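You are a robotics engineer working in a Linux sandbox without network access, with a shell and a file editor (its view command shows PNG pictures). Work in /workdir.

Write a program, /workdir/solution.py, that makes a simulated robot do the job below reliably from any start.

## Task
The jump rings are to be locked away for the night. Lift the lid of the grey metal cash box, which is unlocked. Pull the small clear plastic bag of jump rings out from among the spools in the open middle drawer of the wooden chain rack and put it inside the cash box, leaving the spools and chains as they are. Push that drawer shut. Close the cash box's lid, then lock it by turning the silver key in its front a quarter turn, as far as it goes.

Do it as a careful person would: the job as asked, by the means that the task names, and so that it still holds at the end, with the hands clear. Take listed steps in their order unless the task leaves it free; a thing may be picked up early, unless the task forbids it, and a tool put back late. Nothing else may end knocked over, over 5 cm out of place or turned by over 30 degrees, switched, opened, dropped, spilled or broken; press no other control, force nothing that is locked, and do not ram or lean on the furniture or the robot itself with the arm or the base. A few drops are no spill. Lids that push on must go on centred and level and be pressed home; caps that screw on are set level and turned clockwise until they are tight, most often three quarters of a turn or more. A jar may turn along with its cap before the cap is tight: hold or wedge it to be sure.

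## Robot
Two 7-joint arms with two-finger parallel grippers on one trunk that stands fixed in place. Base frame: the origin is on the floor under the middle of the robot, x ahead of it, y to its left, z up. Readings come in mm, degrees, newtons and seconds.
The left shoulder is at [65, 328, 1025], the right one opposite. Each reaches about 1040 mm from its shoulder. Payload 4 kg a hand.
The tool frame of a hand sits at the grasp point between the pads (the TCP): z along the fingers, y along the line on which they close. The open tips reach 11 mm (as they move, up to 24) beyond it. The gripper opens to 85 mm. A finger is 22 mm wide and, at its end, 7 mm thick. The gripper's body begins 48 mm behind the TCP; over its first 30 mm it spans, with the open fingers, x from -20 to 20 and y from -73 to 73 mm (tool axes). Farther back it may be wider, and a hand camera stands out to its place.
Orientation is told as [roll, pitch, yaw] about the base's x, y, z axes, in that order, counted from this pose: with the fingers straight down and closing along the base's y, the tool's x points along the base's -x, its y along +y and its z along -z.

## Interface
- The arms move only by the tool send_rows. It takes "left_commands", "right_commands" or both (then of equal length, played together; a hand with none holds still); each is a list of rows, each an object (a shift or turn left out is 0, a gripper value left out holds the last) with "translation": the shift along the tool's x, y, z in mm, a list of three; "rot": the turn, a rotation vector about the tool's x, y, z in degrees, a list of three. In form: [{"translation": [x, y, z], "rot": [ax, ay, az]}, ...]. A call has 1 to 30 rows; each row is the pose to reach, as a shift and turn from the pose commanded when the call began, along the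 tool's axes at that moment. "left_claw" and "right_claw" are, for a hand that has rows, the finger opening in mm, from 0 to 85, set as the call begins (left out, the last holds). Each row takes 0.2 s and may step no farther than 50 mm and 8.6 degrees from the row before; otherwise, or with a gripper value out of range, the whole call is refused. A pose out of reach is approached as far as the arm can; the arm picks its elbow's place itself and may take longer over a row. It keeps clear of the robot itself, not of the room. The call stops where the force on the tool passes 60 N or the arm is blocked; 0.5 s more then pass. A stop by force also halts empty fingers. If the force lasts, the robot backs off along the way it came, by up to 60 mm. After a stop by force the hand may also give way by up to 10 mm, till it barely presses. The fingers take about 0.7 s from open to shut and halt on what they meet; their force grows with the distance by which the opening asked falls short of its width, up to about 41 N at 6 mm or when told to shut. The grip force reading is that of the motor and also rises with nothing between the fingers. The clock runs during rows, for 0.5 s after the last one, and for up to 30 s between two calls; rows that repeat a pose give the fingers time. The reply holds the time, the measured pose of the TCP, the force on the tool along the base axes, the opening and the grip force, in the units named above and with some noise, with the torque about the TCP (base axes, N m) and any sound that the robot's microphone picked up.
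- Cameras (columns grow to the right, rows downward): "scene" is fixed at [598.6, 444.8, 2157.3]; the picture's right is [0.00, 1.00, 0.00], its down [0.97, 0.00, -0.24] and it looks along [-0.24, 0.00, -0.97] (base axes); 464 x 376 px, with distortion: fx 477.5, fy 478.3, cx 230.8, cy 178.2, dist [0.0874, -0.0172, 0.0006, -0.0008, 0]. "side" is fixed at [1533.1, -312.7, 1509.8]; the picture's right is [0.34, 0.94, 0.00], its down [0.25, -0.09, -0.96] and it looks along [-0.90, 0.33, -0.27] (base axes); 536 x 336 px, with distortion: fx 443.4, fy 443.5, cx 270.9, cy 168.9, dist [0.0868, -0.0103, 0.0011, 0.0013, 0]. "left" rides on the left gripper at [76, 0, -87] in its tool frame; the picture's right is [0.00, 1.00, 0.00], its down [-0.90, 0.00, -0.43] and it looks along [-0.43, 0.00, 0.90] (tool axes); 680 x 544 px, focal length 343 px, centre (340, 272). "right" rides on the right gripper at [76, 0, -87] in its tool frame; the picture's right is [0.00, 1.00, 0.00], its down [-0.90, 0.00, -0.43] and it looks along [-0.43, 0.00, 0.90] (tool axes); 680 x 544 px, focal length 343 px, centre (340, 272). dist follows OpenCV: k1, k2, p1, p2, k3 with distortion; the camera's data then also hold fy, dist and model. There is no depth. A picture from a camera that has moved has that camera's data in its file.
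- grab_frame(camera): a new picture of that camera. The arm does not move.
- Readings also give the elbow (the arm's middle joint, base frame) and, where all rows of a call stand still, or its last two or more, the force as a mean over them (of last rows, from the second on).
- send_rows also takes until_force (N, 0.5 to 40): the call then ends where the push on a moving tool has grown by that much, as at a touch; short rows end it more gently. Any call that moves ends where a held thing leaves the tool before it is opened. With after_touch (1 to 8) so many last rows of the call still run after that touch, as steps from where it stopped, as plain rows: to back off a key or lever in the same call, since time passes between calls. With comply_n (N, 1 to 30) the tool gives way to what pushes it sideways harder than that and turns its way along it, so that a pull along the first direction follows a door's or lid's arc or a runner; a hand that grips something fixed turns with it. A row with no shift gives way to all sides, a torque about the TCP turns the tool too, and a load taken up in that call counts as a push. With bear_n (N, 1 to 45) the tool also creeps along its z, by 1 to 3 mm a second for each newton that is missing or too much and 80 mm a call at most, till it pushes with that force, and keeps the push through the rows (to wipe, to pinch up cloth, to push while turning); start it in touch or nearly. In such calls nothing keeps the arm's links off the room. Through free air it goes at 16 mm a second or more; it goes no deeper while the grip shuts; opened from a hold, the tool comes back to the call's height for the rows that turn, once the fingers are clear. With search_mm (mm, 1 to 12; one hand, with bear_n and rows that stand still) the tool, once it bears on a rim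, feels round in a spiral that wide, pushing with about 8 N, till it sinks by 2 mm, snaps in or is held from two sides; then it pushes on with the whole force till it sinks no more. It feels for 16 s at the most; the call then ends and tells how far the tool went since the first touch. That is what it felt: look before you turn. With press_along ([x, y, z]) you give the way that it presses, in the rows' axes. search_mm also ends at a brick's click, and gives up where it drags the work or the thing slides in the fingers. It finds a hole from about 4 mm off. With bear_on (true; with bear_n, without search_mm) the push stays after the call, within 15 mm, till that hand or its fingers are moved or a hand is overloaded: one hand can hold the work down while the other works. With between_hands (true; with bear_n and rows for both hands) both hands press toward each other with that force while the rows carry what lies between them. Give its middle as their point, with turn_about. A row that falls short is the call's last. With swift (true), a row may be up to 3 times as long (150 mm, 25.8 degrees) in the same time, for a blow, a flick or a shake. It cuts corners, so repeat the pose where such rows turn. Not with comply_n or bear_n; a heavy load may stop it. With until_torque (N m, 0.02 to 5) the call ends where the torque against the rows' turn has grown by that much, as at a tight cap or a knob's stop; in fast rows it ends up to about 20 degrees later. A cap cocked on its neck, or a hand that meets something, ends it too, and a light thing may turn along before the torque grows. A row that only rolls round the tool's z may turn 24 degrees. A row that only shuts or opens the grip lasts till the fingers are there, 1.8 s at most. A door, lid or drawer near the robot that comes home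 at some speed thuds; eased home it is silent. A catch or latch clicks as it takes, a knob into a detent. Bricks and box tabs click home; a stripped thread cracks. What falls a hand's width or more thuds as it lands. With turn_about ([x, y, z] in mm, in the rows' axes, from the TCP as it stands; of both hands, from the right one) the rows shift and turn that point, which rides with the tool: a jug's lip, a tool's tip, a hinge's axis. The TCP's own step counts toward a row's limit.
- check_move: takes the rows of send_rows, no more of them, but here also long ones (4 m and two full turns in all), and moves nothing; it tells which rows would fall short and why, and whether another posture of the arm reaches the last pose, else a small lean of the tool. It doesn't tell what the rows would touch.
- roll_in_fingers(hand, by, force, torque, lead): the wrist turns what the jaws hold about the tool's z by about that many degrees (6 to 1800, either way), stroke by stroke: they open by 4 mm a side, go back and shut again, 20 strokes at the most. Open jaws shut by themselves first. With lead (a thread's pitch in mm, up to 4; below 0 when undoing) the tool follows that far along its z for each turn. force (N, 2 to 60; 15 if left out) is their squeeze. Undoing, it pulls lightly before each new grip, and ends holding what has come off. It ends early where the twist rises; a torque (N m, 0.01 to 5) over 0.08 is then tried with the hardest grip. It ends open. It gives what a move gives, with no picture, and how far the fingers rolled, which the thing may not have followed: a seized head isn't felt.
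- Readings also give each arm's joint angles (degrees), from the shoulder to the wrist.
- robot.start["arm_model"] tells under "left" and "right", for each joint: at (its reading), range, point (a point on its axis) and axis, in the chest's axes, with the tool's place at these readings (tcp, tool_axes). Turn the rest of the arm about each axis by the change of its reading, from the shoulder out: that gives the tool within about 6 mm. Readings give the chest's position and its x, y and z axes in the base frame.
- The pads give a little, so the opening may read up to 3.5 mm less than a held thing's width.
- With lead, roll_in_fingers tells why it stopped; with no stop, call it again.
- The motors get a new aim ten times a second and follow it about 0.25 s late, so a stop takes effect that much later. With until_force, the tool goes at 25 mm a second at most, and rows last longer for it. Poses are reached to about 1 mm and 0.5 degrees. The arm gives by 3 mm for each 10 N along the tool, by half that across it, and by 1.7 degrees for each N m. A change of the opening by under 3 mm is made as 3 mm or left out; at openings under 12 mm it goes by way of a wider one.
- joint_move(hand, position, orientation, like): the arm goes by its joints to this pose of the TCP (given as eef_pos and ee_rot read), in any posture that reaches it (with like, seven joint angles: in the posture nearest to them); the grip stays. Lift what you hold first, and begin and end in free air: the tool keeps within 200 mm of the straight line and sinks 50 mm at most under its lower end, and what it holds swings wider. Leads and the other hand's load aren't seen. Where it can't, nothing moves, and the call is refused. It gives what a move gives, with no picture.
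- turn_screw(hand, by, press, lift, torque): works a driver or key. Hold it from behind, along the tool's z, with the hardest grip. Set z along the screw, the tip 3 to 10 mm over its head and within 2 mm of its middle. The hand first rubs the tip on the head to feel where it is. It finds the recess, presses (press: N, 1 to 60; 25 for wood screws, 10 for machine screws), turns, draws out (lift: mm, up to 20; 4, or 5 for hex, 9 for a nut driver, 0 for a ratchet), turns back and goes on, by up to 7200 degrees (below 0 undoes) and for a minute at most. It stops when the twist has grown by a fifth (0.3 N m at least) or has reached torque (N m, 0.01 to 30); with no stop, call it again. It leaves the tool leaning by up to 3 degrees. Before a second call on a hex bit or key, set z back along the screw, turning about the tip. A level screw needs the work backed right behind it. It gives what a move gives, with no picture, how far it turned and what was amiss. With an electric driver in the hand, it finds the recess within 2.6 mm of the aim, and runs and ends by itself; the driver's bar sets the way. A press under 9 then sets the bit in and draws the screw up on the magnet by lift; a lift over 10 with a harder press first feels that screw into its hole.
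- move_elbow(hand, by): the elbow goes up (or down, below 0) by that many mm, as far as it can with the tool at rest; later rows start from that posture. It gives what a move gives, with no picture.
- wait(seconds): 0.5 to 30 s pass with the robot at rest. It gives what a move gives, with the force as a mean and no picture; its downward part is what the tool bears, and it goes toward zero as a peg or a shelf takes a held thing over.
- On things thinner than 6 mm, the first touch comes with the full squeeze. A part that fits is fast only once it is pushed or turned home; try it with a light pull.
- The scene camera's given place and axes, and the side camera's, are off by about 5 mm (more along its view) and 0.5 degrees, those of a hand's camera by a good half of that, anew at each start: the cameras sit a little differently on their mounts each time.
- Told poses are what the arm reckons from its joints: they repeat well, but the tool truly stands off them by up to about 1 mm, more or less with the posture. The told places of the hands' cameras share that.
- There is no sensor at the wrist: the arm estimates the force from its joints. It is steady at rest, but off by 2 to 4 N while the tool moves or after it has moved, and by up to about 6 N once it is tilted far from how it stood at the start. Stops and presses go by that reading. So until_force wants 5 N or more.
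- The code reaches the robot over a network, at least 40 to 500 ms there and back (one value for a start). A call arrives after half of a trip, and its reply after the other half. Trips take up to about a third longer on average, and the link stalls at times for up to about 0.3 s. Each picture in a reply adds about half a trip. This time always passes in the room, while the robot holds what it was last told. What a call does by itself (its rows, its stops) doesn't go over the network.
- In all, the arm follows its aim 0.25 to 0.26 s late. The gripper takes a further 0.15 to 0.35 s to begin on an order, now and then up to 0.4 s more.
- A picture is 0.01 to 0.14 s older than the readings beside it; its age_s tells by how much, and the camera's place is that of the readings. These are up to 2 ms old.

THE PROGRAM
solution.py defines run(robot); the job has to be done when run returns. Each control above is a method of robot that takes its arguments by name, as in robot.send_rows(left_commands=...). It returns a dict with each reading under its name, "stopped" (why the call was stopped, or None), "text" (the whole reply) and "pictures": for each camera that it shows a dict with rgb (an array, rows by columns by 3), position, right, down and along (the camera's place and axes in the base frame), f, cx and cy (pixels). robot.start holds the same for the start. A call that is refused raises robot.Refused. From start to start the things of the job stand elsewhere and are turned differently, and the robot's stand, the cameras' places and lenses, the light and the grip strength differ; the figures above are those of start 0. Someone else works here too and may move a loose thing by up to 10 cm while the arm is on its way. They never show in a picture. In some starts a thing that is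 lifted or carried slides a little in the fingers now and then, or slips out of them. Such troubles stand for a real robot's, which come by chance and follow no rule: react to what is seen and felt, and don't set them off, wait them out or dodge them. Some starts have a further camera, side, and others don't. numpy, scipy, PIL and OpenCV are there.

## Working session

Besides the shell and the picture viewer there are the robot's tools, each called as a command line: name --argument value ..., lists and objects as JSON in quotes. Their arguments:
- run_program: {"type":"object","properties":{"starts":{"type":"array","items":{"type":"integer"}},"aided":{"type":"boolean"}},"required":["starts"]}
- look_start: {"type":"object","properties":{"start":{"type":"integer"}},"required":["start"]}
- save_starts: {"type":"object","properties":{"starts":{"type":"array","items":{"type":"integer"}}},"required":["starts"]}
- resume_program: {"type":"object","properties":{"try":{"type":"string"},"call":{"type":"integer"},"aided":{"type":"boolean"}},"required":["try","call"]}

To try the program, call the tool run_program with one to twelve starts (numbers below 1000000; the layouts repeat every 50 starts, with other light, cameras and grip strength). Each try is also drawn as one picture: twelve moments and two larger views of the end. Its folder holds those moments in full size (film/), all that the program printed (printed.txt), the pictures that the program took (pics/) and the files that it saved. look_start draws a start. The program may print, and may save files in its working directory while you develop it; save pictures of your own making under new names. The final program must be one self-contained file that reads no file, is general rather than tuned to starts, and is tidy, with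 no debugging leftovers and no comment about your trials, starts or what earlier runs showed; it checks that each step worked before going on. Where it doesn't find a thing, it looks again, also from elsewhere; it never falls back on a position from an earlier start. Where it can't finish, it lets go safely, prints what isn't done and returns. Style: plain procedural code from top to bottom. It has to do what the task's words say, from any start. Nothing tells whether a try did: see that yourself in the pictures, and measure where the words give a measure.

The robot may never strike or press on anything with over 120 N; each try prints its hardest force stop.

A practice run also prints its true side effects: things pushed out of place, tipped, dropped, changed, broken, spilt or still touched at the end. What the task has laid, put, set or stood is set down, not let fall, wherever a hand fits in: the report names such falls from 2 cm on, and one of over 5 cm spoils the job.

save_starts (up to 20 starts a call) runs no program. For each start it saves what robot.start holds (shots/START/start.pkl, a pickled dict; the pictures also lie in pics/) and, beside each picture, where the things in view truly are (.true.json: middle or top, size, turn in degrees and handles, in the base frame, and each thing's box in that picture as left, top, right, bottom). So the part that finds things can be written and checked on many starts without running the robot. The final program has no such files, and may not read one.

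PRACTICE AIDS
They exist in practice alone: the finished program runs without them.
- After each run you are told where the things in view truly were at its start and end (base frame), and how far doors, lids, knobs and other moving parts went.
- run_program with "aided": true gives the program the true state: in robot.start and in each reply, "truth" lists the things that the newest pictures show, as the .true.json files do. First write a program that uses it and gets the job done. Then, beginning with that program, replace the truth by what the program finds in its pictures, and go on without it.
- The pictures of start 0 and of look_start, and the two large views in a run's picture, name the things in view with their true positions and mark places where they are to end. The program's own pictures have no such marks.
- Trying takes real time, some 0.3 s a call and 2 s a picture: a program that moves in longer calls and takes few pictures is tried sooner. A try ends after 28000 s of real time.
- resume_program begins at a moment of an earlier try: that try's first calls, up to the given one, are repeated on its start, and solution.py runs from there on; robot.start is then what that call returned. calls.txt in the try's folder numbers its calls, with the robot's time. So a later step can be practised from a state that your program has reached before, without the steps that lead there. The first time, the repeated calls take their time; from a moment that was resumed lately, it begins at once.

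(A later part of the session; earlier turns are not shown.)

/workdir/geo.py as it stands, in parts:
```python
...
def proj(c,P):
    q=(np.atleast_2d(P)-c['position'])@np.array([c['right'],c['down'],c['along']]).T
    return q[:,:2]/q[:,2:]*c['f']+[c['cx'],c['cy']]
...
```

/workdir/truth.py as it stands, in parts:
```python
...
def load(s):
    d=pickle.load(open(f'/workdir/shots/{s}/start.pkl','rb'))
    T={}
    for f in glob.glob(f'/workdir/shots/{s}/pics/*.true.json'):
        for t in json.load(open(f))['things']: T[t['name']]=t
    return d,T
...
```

```bash
cd /workdir; cat geo.py grid.py crop.py mont.py truth.py; ls runs; ls runs/008* | head -50; ls shots/3 shots/3/pics
```

```text
import numpy as np,pickle,cv2
from lib0 import *
def cam(f): return pickle.load(open(f+'.pkl','rb'))[0]
def ray(c,u,v):
    d=np.array(c['right'])*(u-c['cx'])/c['f']+np.array(c['down'])*(v-c['cy'])/c['f']+np.array(c['along']); return np.array(c['position']),d/np.linalg.norm(d)
def proj(c,P):
    q=(np.atleast_2d(P)-c['position'])@np.array([c['right'],c['down'],c['along']]).T
    return q[:,:2]/q[:,2:]*c['f']+[c['cx'],c['cy']]
def tri(*obs):
    A=np.zeros((3,3));b=np.zeros(3)
    for c,u,v in obs:
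        o,d=ray(c,u,v);M=np.eye(3)-np.outer(d,d);A+=M;b+=M@o
    P=np.linalg.solve(A,b); return P,[np.round(proj(c,P)[0]-[u,v],1) for c,u,v in obs]
def onz(c,u,v,z):
    o,d=ray(c,u,v); return o+d*(z-o[2])/d[2]
import sys,cv2,numpy as np
out=sys.argv[1]; n=int(sys.argv[2]); fs=sys.argv[3:]
W=int(1800/max(n,2)) if n>2 else 680
ims=[]
for f in fs:
    im=cv2.imread(f); h,w=im.shape[:2]; H=int(W*0.8); k=min(W/w,H/h)
    im=cv2.resize(im,None,fx=k,fy=k,interpolation=cv2.INTER_AREA if k<1 else cv2.INTER_CUBIC)
    c=np.zeros((H,W,3),np.uint8); c[:im.shape[0],:im.shape[1]]=im[:H,:W]
    cv2.putText(c,f[-28:],(5,18),0,0.5,(0,255,255),1); ims.append(c)
while len(ims)%n: ims.append(np.zeros_like(ims[0]))
cv2.imwrite(out,np.vstack([np.hstack(ims[i:i+n]) for i in range(0,len(ims),n)]))
import sys,cv2,numpy as np
out=sys.argv[1]; ims=[]
for a in sys.argv[2:]:
    f,x,y,w,h,k=a.split(','); x,y,w,h,k=int(x),int(y),int(w),int(h),int(k)
    im=cv2.imread(f)[y:y+h,x:x+w]; im=cv2.resize(im,None,fx=k,fy=k,interpolation=cv2.INTER_CUBIC)
    st=10 if k>=5 else 20 if k>=3 else 50
    for gx in range((x+st-1)//st*st,x+w,st):
        cv2.line(im,(int((gx-x+.5)*k),0),(int((gx-x+.5)*k),6),(0,255,255)); cv2.putText(im,str(gx),(int((gx-x+.5)*k)-10,18),0,.35,(0,255,255))
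    for gy in range((y+st-1)//st*st,y+h,st):
        cv2.line(im,(0,int((gy-y+.5)*k)),(6,int((gy-y+.5)*k)),(0,255,255)); cv2.putText(im,str(gy),(8,int((gy-y+.5)*k)+4),0,.35,(0,255,255))
    ims.append(im)
H=max(i.shape[0] for i in ims);W=max(i.shape[1] for i in ims)
ims=[np.pad(i,((0,H-i.shape[0]),(0,W-i.shape[1]),(0,0))) for i in ims]
n=max(1,min(len(ims),1900//W))
while len(ims)%n: ims.append(ims[0]*0)
cv2.imwrite(out,np.vstack([np.hstack(ims[i:i+n]) for i in range(0,len(ims),n)]))
import pickle,sys,cv2,numpy as np
cam=sys.argv[1]; ids=[int(a) for a in sys.argv[3:]]
ims=[]
for s in ids:
    d=pickle.load(open(f'shots/{s}/start.pkl','rb'))
    if cam not in d['pictures']: continue
    im=d['pictures'][cam]['rgb'][:,:,::-1].copy()
    h,w=im.shape[:2]; k=min(600/w,480/h)
    im=cv2.resize(im,None,fx=k,fy=k,interpolation=cv2.INTER_CUBIC)
    c=np.zeros((480,600,3),np.uint8); c[:im.shape[0],:im.shape[1]]=im[:480,:600]
    cv2.putText(c,str(s),(5,25),0,0.8,(0,255,255),2)
    ims.append(c)
while len(ims)%3: ims.append(np.zeros_like(ims[0]))
cv2.imwrite(sys.argv[2],np.vstack([np.hstack(ims[i:i+3]) for i in range(0,len(ims),3)]))
import pickle,json,glob,sys
import numpy as np
def load(s):
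    d=pickle.load(open(f'/workdir/shots/{s}/start.pkl','rb'))
    T={}
    for f in glob.glob(f'/workdir/shots/{s}/pics/*.true.json'):
        for t in json.load(open(f))['things']: T[t['name']]=t
    return d,T
if __name__=='__main__':
  for s in range(50):
    d,T=load(s)
    k=T.get('cash box key',{});dr=T.get('middle chain drawer',{});g=T.get('small bag of jump rings',{});l=T.get('cash box lid',{})
    a=np.degrees(np.arctan2(-dr['axis'][1],-dr['axis'][0])); R=np.array([[np.cos(np.radians(a)),np.sin(np.radians(a))],[-np.sin(np.radians(a)),np.cos(np.radians(a))]])
    c=np.array(dr['centre'][:2])
    b=np.array(l['pivot'][:2])-np.array(l['centre'][:2]); by=np.degrees(np.arctan2(b[1],b[0]))
    print(s,len(d['pictures']),'dr',c,round(a),'base in rack',(R@-c).round(),'box',l['centre'][:2],round(by),'rel',(R@(l['centre'][:2]-c)).round(),round(by-a),'bag',(R@(g['centre'][:2]-c)).round() if g else None,round(g['yaw']-a) if g else None, g.get('tilt'),dr['now'])
004_start1
005_start1
006_start1
007_start1
008_start12
008_start14
008_start22
008_start39
008_start46
008_start47
runs/008_start12:
01_scene_survey.pkl
01_scene_survey.png
02_side_survey.pkl
02_side_survey.png
03_left_survey.pkl
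03_left_survey.png
04_right_survey.pkl
04_right_survey.png
05_left_boxover.pkl
05_left_boxover.png
06_right_boxlip.pkl
06_right_boxlip.png
07_right_boxover.pkl
07_right_boxover.png
08_left_rackover.pkl
08_left_rackover.png
09_left_rackhover.pkl
09_left_rackhover.png
10_left_racknear.pkl
10_left_racknear.png
11_left_rackat.pkl
11_left_rackat.png
12_left_racklifted.pkl
12_left_racklifted.png
13_left_boxlay.pkl
13_left_boxlay.png
14_left_boxlaid.pkl
14_left_boxlaid.png
15_left_boxlet.pkl
15_left_boxlet.png
16_left_boxover.pkl
16_left_boxover.png
17_left_rackpush.pkl
17_left_rackpush.png
18_left_rackshut.pkl
18_left_rackshut.png
19_left_boxover.pkl
19_left_boxover.png
20_right_boxrim.pkl
20_right_boxrim.png
21_right_boxpinched.pkl
21_right_boxpinched.png
22_right_boxrest.pkl
22_right_boxrest.png
23_right_boxhalf.pkl
23_right_boxhalf.png
24_right_boxdown.pkl
24_right_boxdown.png
25_left_boxkeyhover.pkl
shots/3:
pics
start.pkl

shots/3/pics:
000_left.json
000_left.png
000_left.true.json
000_right.json
000_right.png
000_right.true.json
000_scene.json
000_scene.png
000_scene.true.json
000_side.json
000_side.png
000_side.true.json
```

```bash
cd /workdir; python grid.py v/a.png 3 runs/008_start12/0[1-9]*.png
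```

```text
(no output)
```

View /workdir/v/a.png

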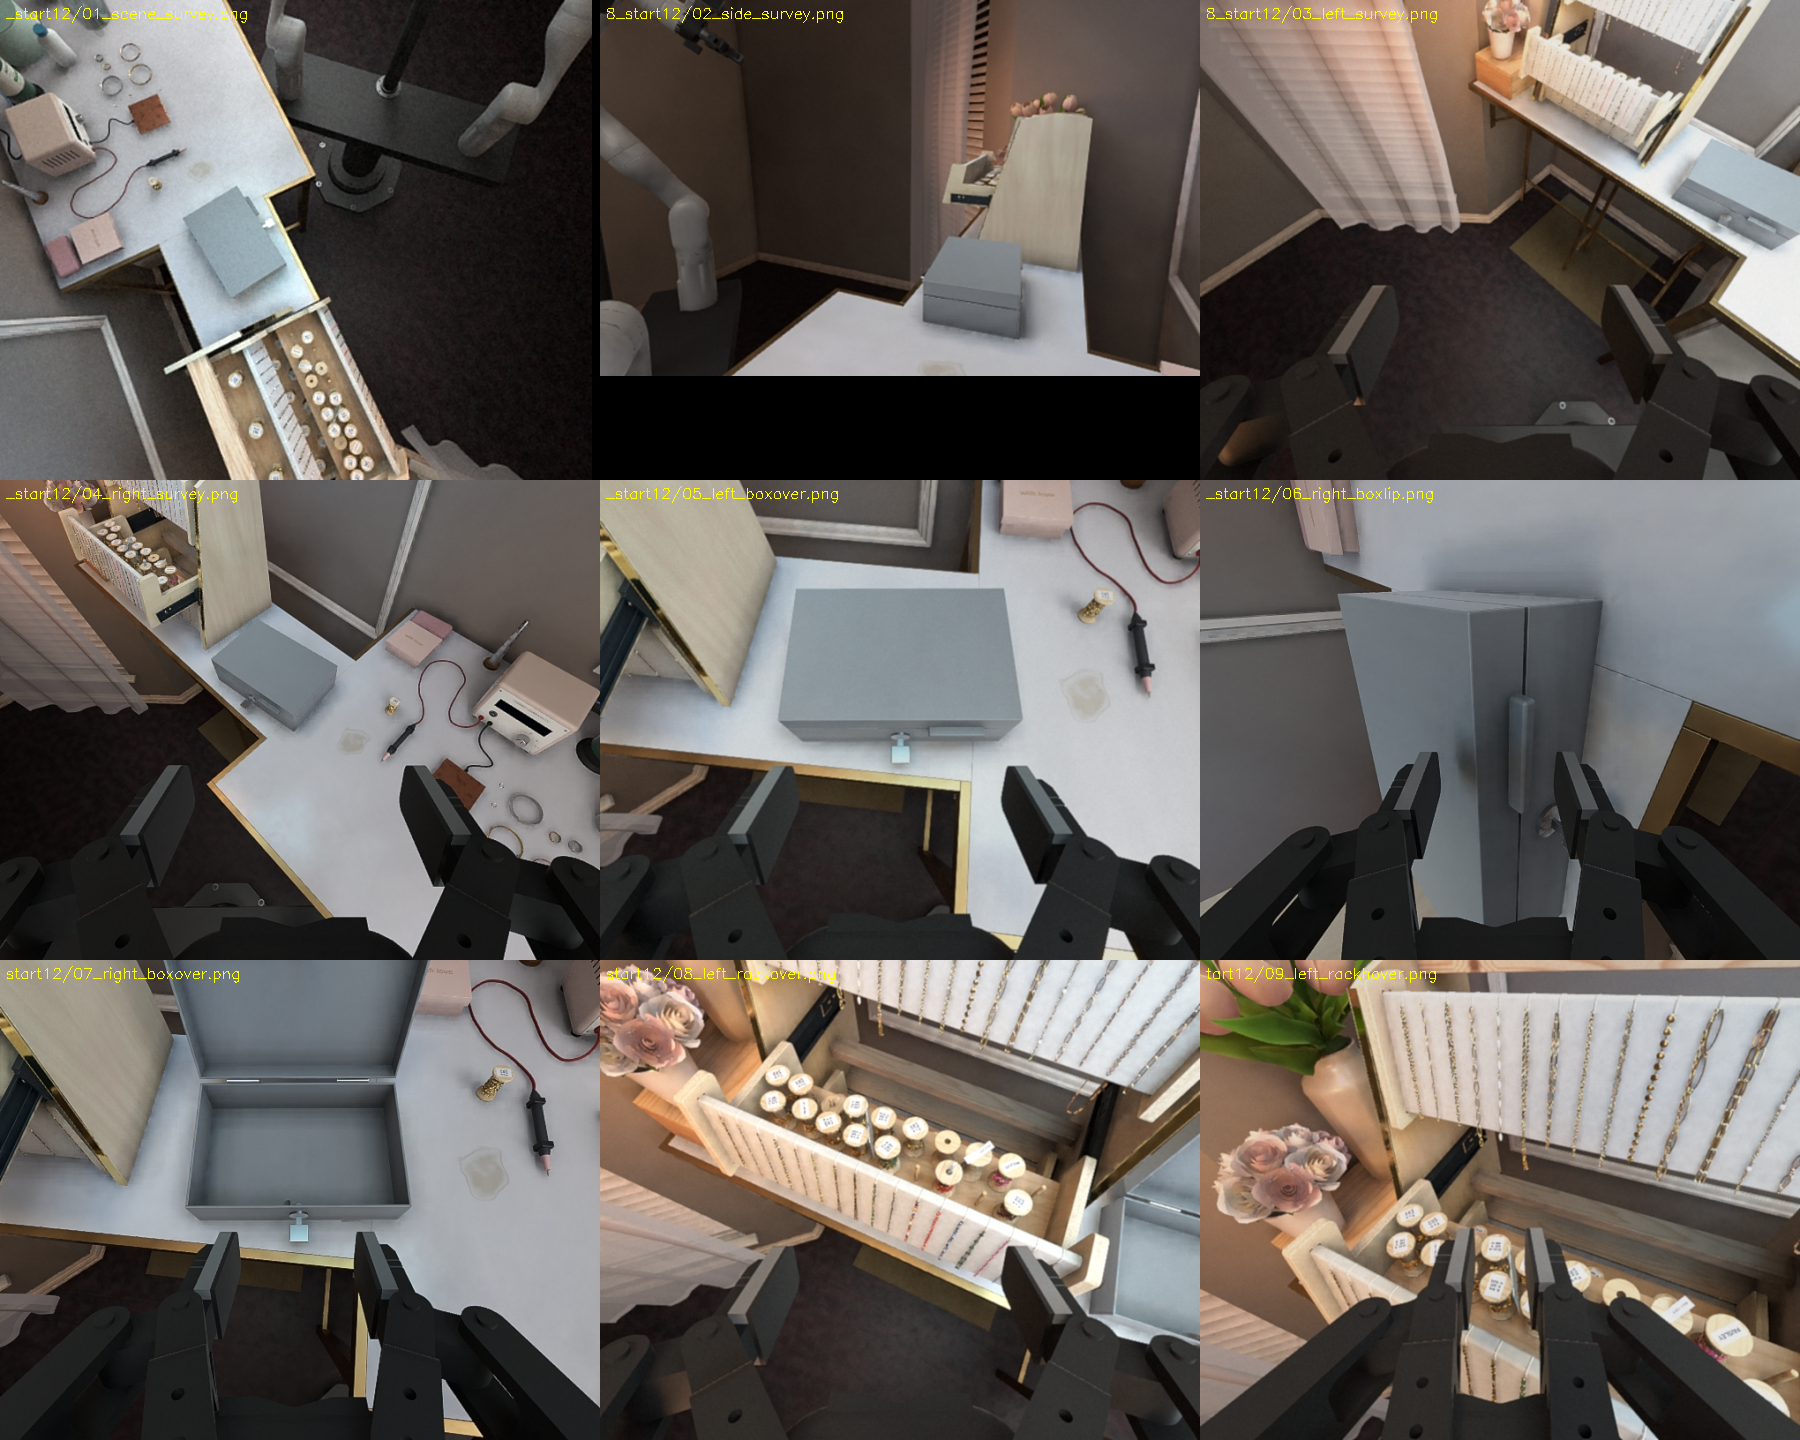

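```bash
cd /workdir; python grid.py v/a.png 3 runs/008_start47/1[0-6]*.png runs/008_start14/1[45]*.png; grep -n -A14 "PLAN lay_path" runs/008_start47/printed.txt | cut -c1-220;  grep -n -A14 "PLAN lay_path" runs/008_start14/printed.txt | cut -c1-220
```

```text
38:PLAN lay_path left (30, -45, 30, (95, 0)) [ 39.  44.  12.  42.   5.  43. -80.]
39- 33 j l t75 [ 596.9  183.3 1591.9] F [-0.6 -1.7 -1.1] w 0.8 q [ 28  17   2  14  22  82 -60]  dq 3 
40- 34 j l t78 [ 787.4 -103.4 1155.5] F [ 0.5 -0.3  0.5] w 0.8 q [ 39  44  11  43   5  42 -80]  dq 1 
41-   LOOK 13_left_boxlay key 90.0 box [ 750.  -143.     0.6  105. ] rack [721. 259.  -0. 125.] bag [808.0, -130.0, 1126.0] 23.0 46 [1101.0, 1150.0]
42- 36 s l t81 [ 824.1 -116.9 1026.1] F [ 0.6 -0.1  0.2] w 0.8 q [ 38  53  12  48   4  29 -82]  dq 1 
43- 37 s l t84 [ 824.7 -117.1 1000.2] F [ 1.2 -0.1  2.5] w 0.8 q [ 39  55  13  50   4  26 -82]  dq 1 
44-   LOOK 14_left_boxlaid key 90.0 box [ 750.  -143.     0.6  105. ] rack [721. 259.  -0. 125.] bag [845.0, -144.0, 970.0] 23.0 46 [944.0, 995.0]
45- 39 s l t86 [ 824.7 -117.6 1000.4] F [0.8 0.3 3.1] w 12.0 q [ 39  55  13  50   4  26 -83]  dq 1 
46- 40 s l t87 [ 825.2 -118.3 1001.4] F [ 2.8 -1.2  3.8] w 27.2 q [ 39  55  14  50   4  26 -83]  dq 0 
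47- 41 s l t89 [ 825.3 -118.2 1002.2] F [ 2.3 -1.7  2.6] w 43.5 q [ 39  55  14  49   5  26 -83]  dq 0 
48-   LOOK 15_left_boxlet key 90.0 box [ 749.  -143.     1.1  105. ] rack [721. 259.  -0. 125.] bag [842.0, -137.0, 943.0] 19.0 90 [943.0, 944.0]
49- 43 s l t93 [ 803.5 -106.9 1129.7] F [ 0.3 -0.5 -0.6] w 43.5 q [ 38  47  12  42   3  40 -80]  dq 2 
50-PLAN <lambda> left (0, 45) [ 52.  48.   4.  22.  31.  80. -49.]
51- 44 j l t96 [ 656.  -144.6 1193. ] F [ 0.8 -0.8 -2.1] w 43.5 q [ 52  48   4  22  31  80 -49]  dq 1 
52-   LOOK 16_left_boxover key 90.0 box [ 733.  -136.     1.7  105. ] rack [721. 259.  -0. 125.] bag [825.0, -129.0, 943.0] 20.0 90 [943.0, 944.0]
40:PLAN lay_path left (60, -45, 5, (95, 45)) [  48.   36.   -5.   52.   24.   51. -115.]
41- 35 j l t79 [ 411.6  -28.6 1458.6] F [-0.6 -0.2  0.1] w 0.8 q [ 56  -4   1  61  16  64 -86]  dq 1 
42- 36 j l t82 [ 610.3 -203.4 1162.6] F [-0.8  0.8  0.2] w 0.8 q [  49   36   -3   52   22   51 -114]  dq 2 
43-   LOOK 13_left_boxlay key 90.0 box [ 564.  -279.    -5.8  105. ] rack [521. 159.  -0. 125.] bag [632.0, -227.0, 1131.0] 36.0 50 [1104.0, 1158.0]
44- 38 s l t84 [ 641.6 -220.1 1028. ] F [-2.1  0.7  0.2] w 0.8 q [  50   43    2   63   24   33 -120]  dq 1 
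45- 39 s l t86 [ 641.6 -220.4 1002.4] F [-1.1 -0.6  0.3] w 0.8 q [  50   44    2   65   26   30 -123]  dq 1 
46-   LOOK 14_left_boxlaid key 90.0 box [ 564.  -279.    -5.8  105. ] rack [521. 159.  -0. 125.] bag [663.0, -243.0, 971.0] 36.0 50 [944.0, 997.0]
47- 41 s l t87 [ 641.6 -220.4 1002. ] F [-0.7 -0.2  0.3] w 12.0 q [  50   44    2   65   26   30 -123]  dq 0 
48- 42 s l t89 [ 641.7 -220.3 1003. ] F [-0.3 -0.5  0.6] w 28.0 q [  50   44    2   65   26   30 -123]  dq 0 
49- 43 s l t90 [ 642.1 -220.4 1004.6] F [ 1.6 -1.2  2.3] w 43.6 q [  50   44    2   65   26   30 -123]  dq 0 
50-   LOOK 15_left_boxlet key 90.0 box [ 563.  -279.    -5.8  105. ] rack [521. 159.  -0. 125.] bag [658.0, -241.0, 943.0] 27.0 90 [943.0, 944.0]
51- 45 s l t93 [ 622.3 -210.9 1133.5] F [-0.6 -0.5 -1.2] w 44.0 q [  49   38   -2   53   21   48 -114]  dq 1 
52-PLAN <lambda> left (-25, 45) [ 59.  24.   0.  66.  25.  52. -37.]
53- 46 j l t98 [ 495.3 -196.7 1193.7] F [ 0.2 -0.7  0.4] w 44.0 q [ 59  24   0  66  25  52 -37]  dq 0 
54-   LOOK 16_left_boxover key 90.0 box [ 554. -277.   -4.  105.] rack [521. 159.  -0. 125.] bag [647.0, -236.0, 943.0] 29.0 90 [943.0, 944.0]
```

View /workdir/v/a.png

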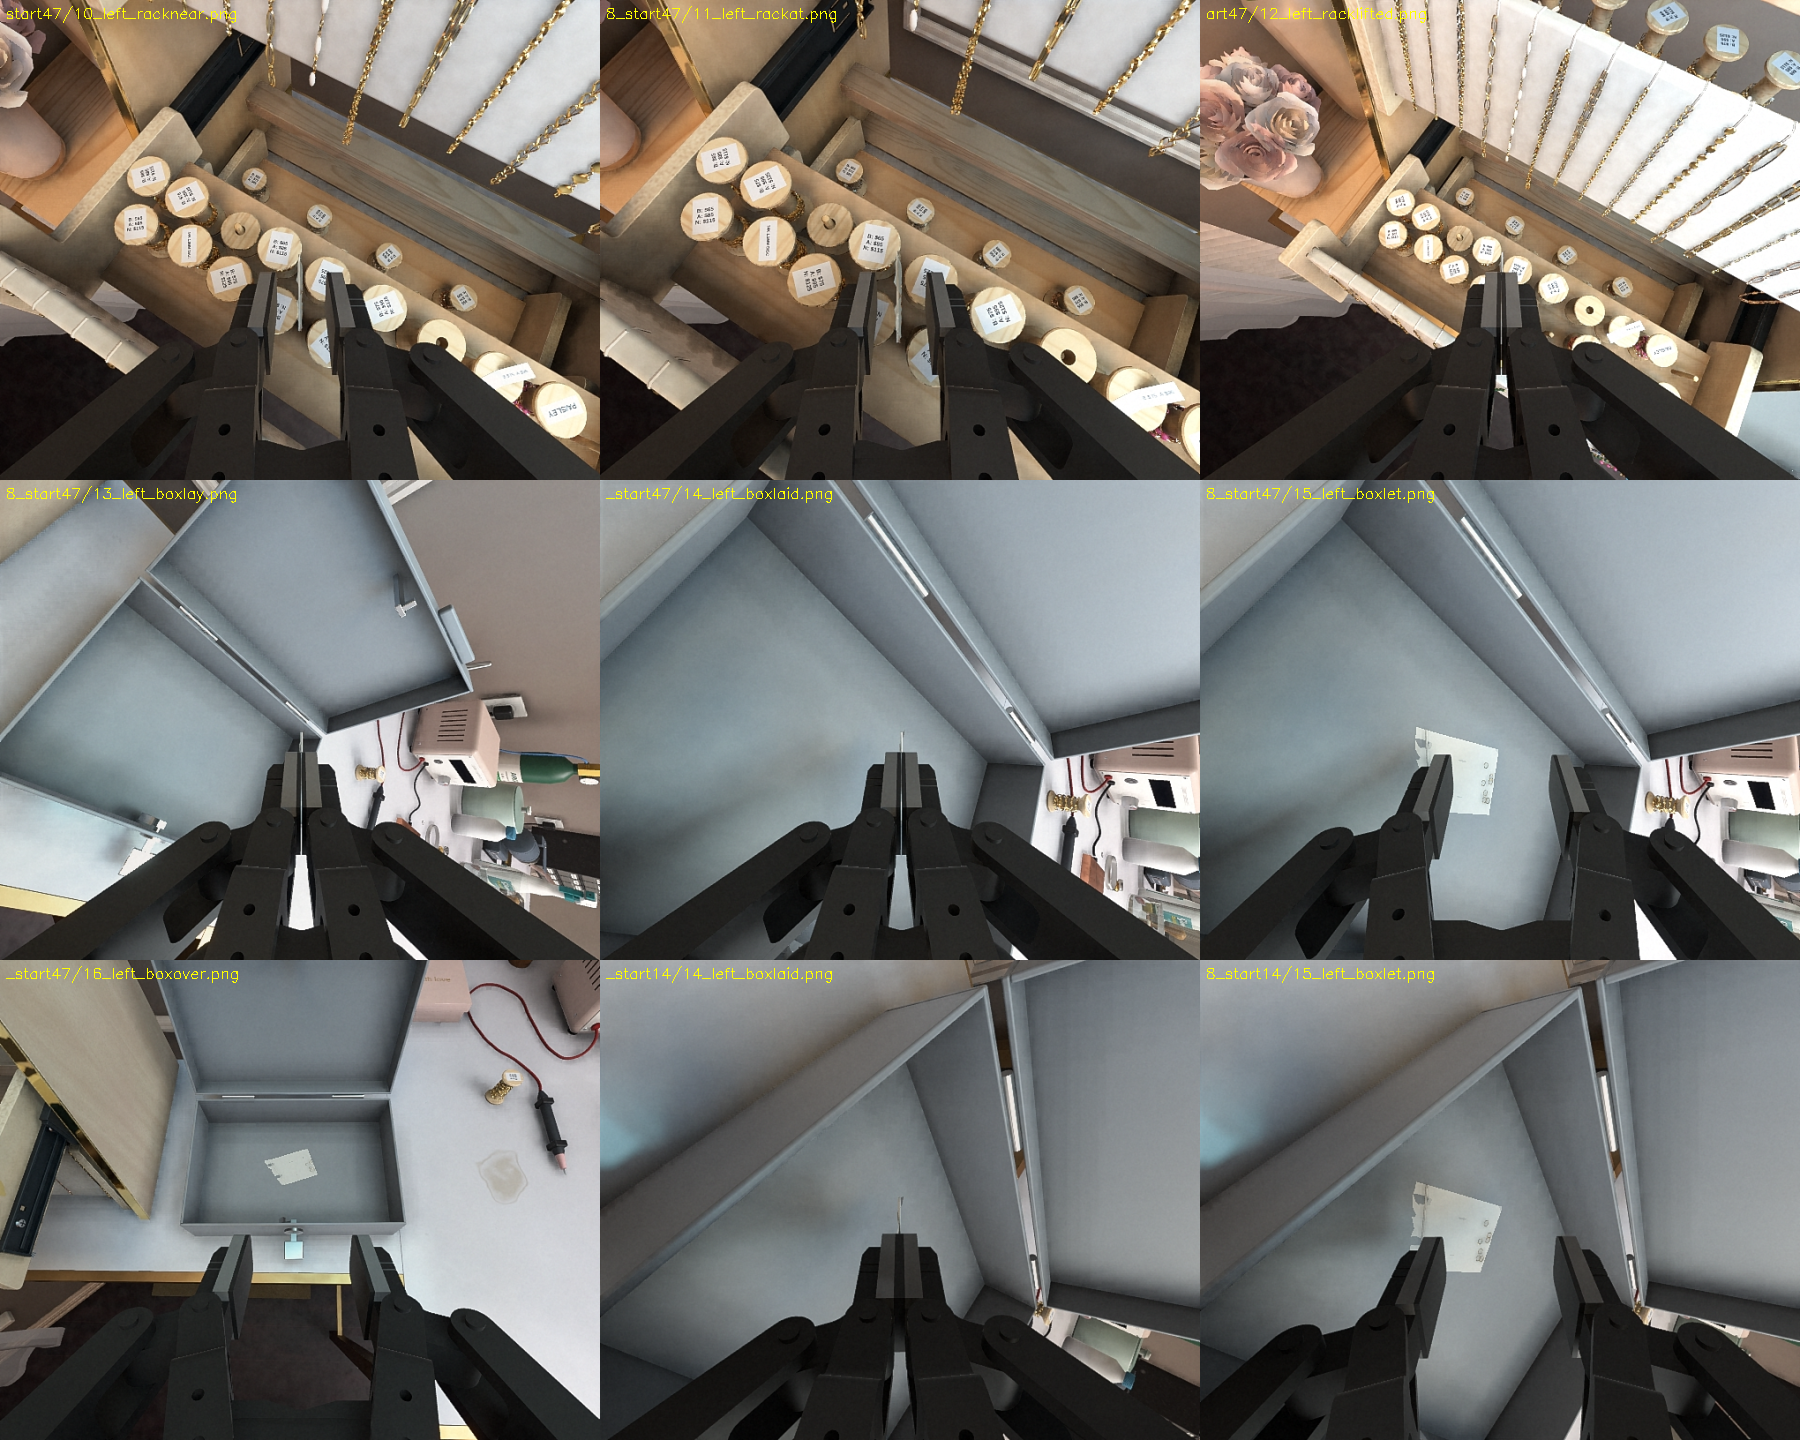

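```bash
cd /workdir; cat > bagcrop.py <<'E'
import sys,glob,pickle,cv2,numpy as np
from geo import proj
out=[]
for f in sys.argv[2:]:
    c,r,w=pickle.load(open(f[:-4]+'.pkl','rb')); im=cv2.imread(f)
    P=w['bag'][:3]-(0,0,8); u,v=proj(c,P)[0]; d=np.linalg.norm(P-c['position']); h=int(343*45/d)
    cr=cv2.getRectSubPix(im,(2*h,2*h),(float(u),float(v))); cr=cv2.resize(cr,(300,300),interpolation=cv2.INTER_CUBIC)
    cv2.putText(cr,f[-26:-4],(2,12),0,.4,(0,0,255)); out.append(cr)
while len(out)%6: out.append(out[0]*0)
cv2.imwrite(sys.argv[1],np.vstack([np.hstack(out[i:i+6]) for i in range(0,len(out),6)]))
E
python bagcrop.py v/a.png runs/008*/08*.png runs/008*/09*.png runs/008*/10*.png runs/008*/11*.png
```

```text
(no output)
```

View /workdir/v/a.png

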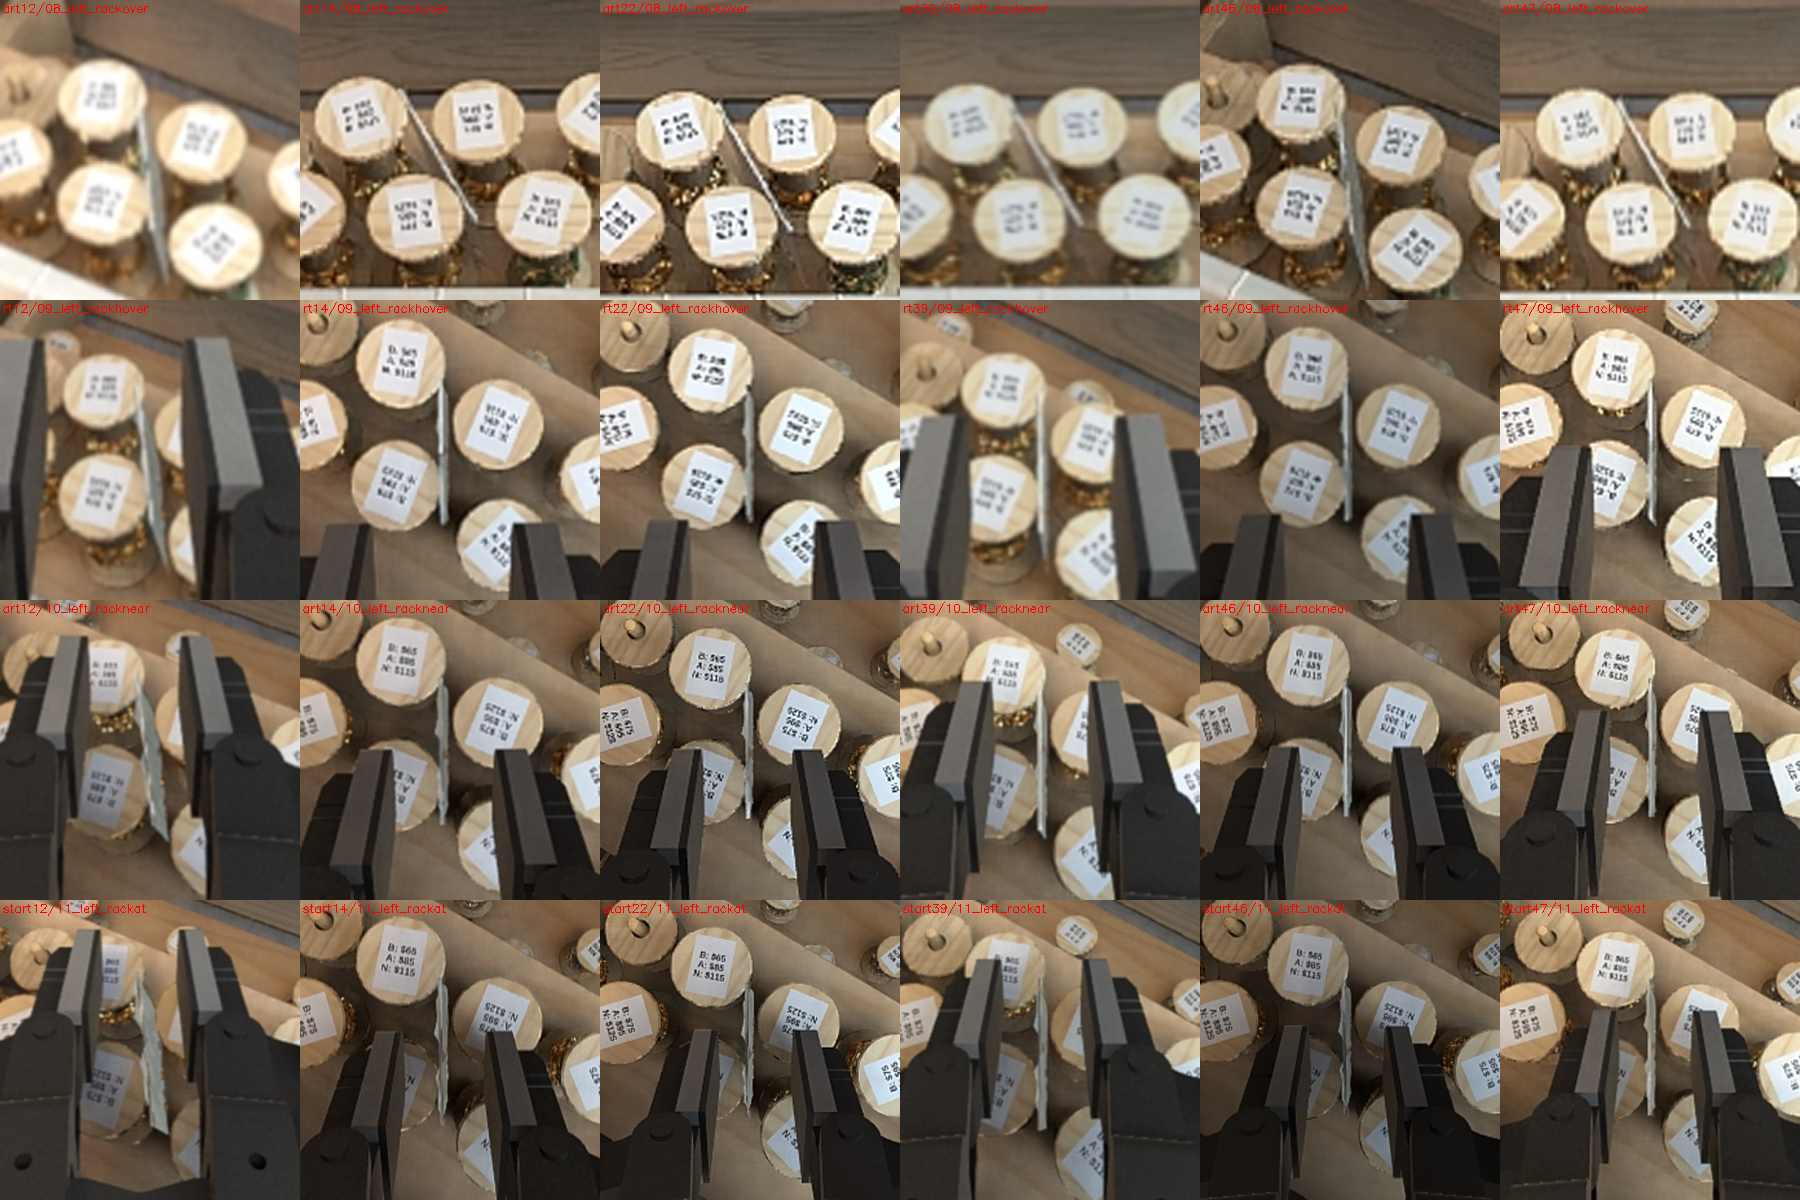

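```bash
cd /workdir; cat simplan.py
```

```text
import sys,time,pickle
exec(''.join(open('src/'+f).read() for f in ('a_base.py','b_arm.py','d_paths.py')))
from truth import load
np.set_printoptions(precision=0,suppress=True,linewidth=220)
class Fake:
    class Refused(Exception): pass
    def setq(s,h,q):
        r=world['reading']; _,_,p,R=forward(h,q[None]); r[h+'_joint angles']=q; r[h+'_eef_pos']=p[0]; r[h+'_ee_rot']=Rotation.from_matrix(R[0]@DOWN).as_euler('xyz',degrees=True); r['stopped']=None; return r
    def joint_move(s,hand,position,orientation,like):
        line=np.linspace(joints(hand),np.array(like),20); s.room=min(s.room,clearance(hand,line,True).min()); s.n+=1
        return s.setq(hand,np.array(like))
F=Fake()
def follow(h,path):
    q=joints(h)[None]; tr=[]; sh=0
    for pose in subdivide(tool_pose(h),path,30,8):
        q,m=solve(h,q,pose,3); tr.append(q[0]); sh=max(sh,m[0])
    F.setq(h,q[0]); return np.array(tr),sh
def do(name,f,opts,hands=HANDS,moving=None):
    t=time.process_time()
    try: h,o,q=plan(f,opts,hands,moving)
    except GiveUp: print('   ',name,'FAIL'); return None,None
    c=rate(h,f(*o),moving)[1]
    oth=HANDS[h=='left']; F.room=999; F.n=0
    world['busy']=h; travel(oth,PARK); travel(h,q); tr,sh=follow(h,f(*o))
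    room=clearance(h,tr,moving=moving).min()
    if VERB or c>45 or F.room<20 or room<12: print('   %-6s %-5s %-28s cost %3.0f trav %3.0f (%d) room %3.0f short %.1f'%(name,h,o,c,F.room,F.n,room,sh),tr.min(0),tr.max(0),'%.1fs'%(time.process_time()-t))
    return h,o
def setup(s):
    d,T=load(s); world.clear(); world.update(robot=F,reading=dict(d),model=d['arm_model'])
    dr=T['middle chain drawer']; l=T['cash box lid']; a=np.degrees(np.arctan2(-dr['axis'][1],-dr['axis'][0]))
    world['rack']=np.array([*dr['centre'][:2],a,125.]); by=np.degrees(np.arctan2(-l['axis'][0],l['axis'][1]))
    world['box']=np.array([*(np.array(l['pivot'])-turn('z',by)@HINGE)[:2],by,0.])
    o,A=frame(world['rack']); world['bag']=np.r_[o+A@(39,41,203),a+31]
if __name__=='__main__':
  VERB=sys.argv[1]=='v'
  for s in map(int,sys.argv[2:]) if sys.argv[2:] else range(50):
    setup(s); print(s,world['rack'],world['box'])
    for h in HANDS:
        follow(h,[(tool_pose(h)[0]+(-70,0,70),tool_pose(h)[1])]); F.room=999; F.n=0
        joint_leg(h,joints(h),PARK,0)
        if VERB or F.room<20: print('    park',h,round(F.room),tool_pose(h)[0])
    h,_=do('lift',lift_path,LIFTS,moving='lid') 
    world['box'][3]=105
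    do('vbox',lambda *o:view_path(world['box'],(90,0,60),340,*o),VIEWS,(h,))
    do('vrack',lambda *o:view_path(world['rack'],(30,0,200),300,*o),VIEWS,('left',))
    h,o=do('pinch',pinch_path,PINCHES)
    if h:
        p,R=pinch_path(*o)[2]; b=world['bag']
        world['held']=(b[:3]+np.array([[x,0,z] for x in(-21,21) for z in (0,-63)])@turn('z',b[3]).T-p)@R
        do('lay',lay_path,LAYS,(h,)); del world['held']
    do('push',push_path,PUSHES,moving='drawer'); world['rack'][3]=0
    do('lower',lambda s:sum(lower_paths(s),[]),LOWERS,moving='lid'); world['box'][3]=0
    do('key1',lambda t:key_path(0,42,6,t),TURNS); do('key2',lambda t:key_path(-22,3,10,t),TURNS)
```

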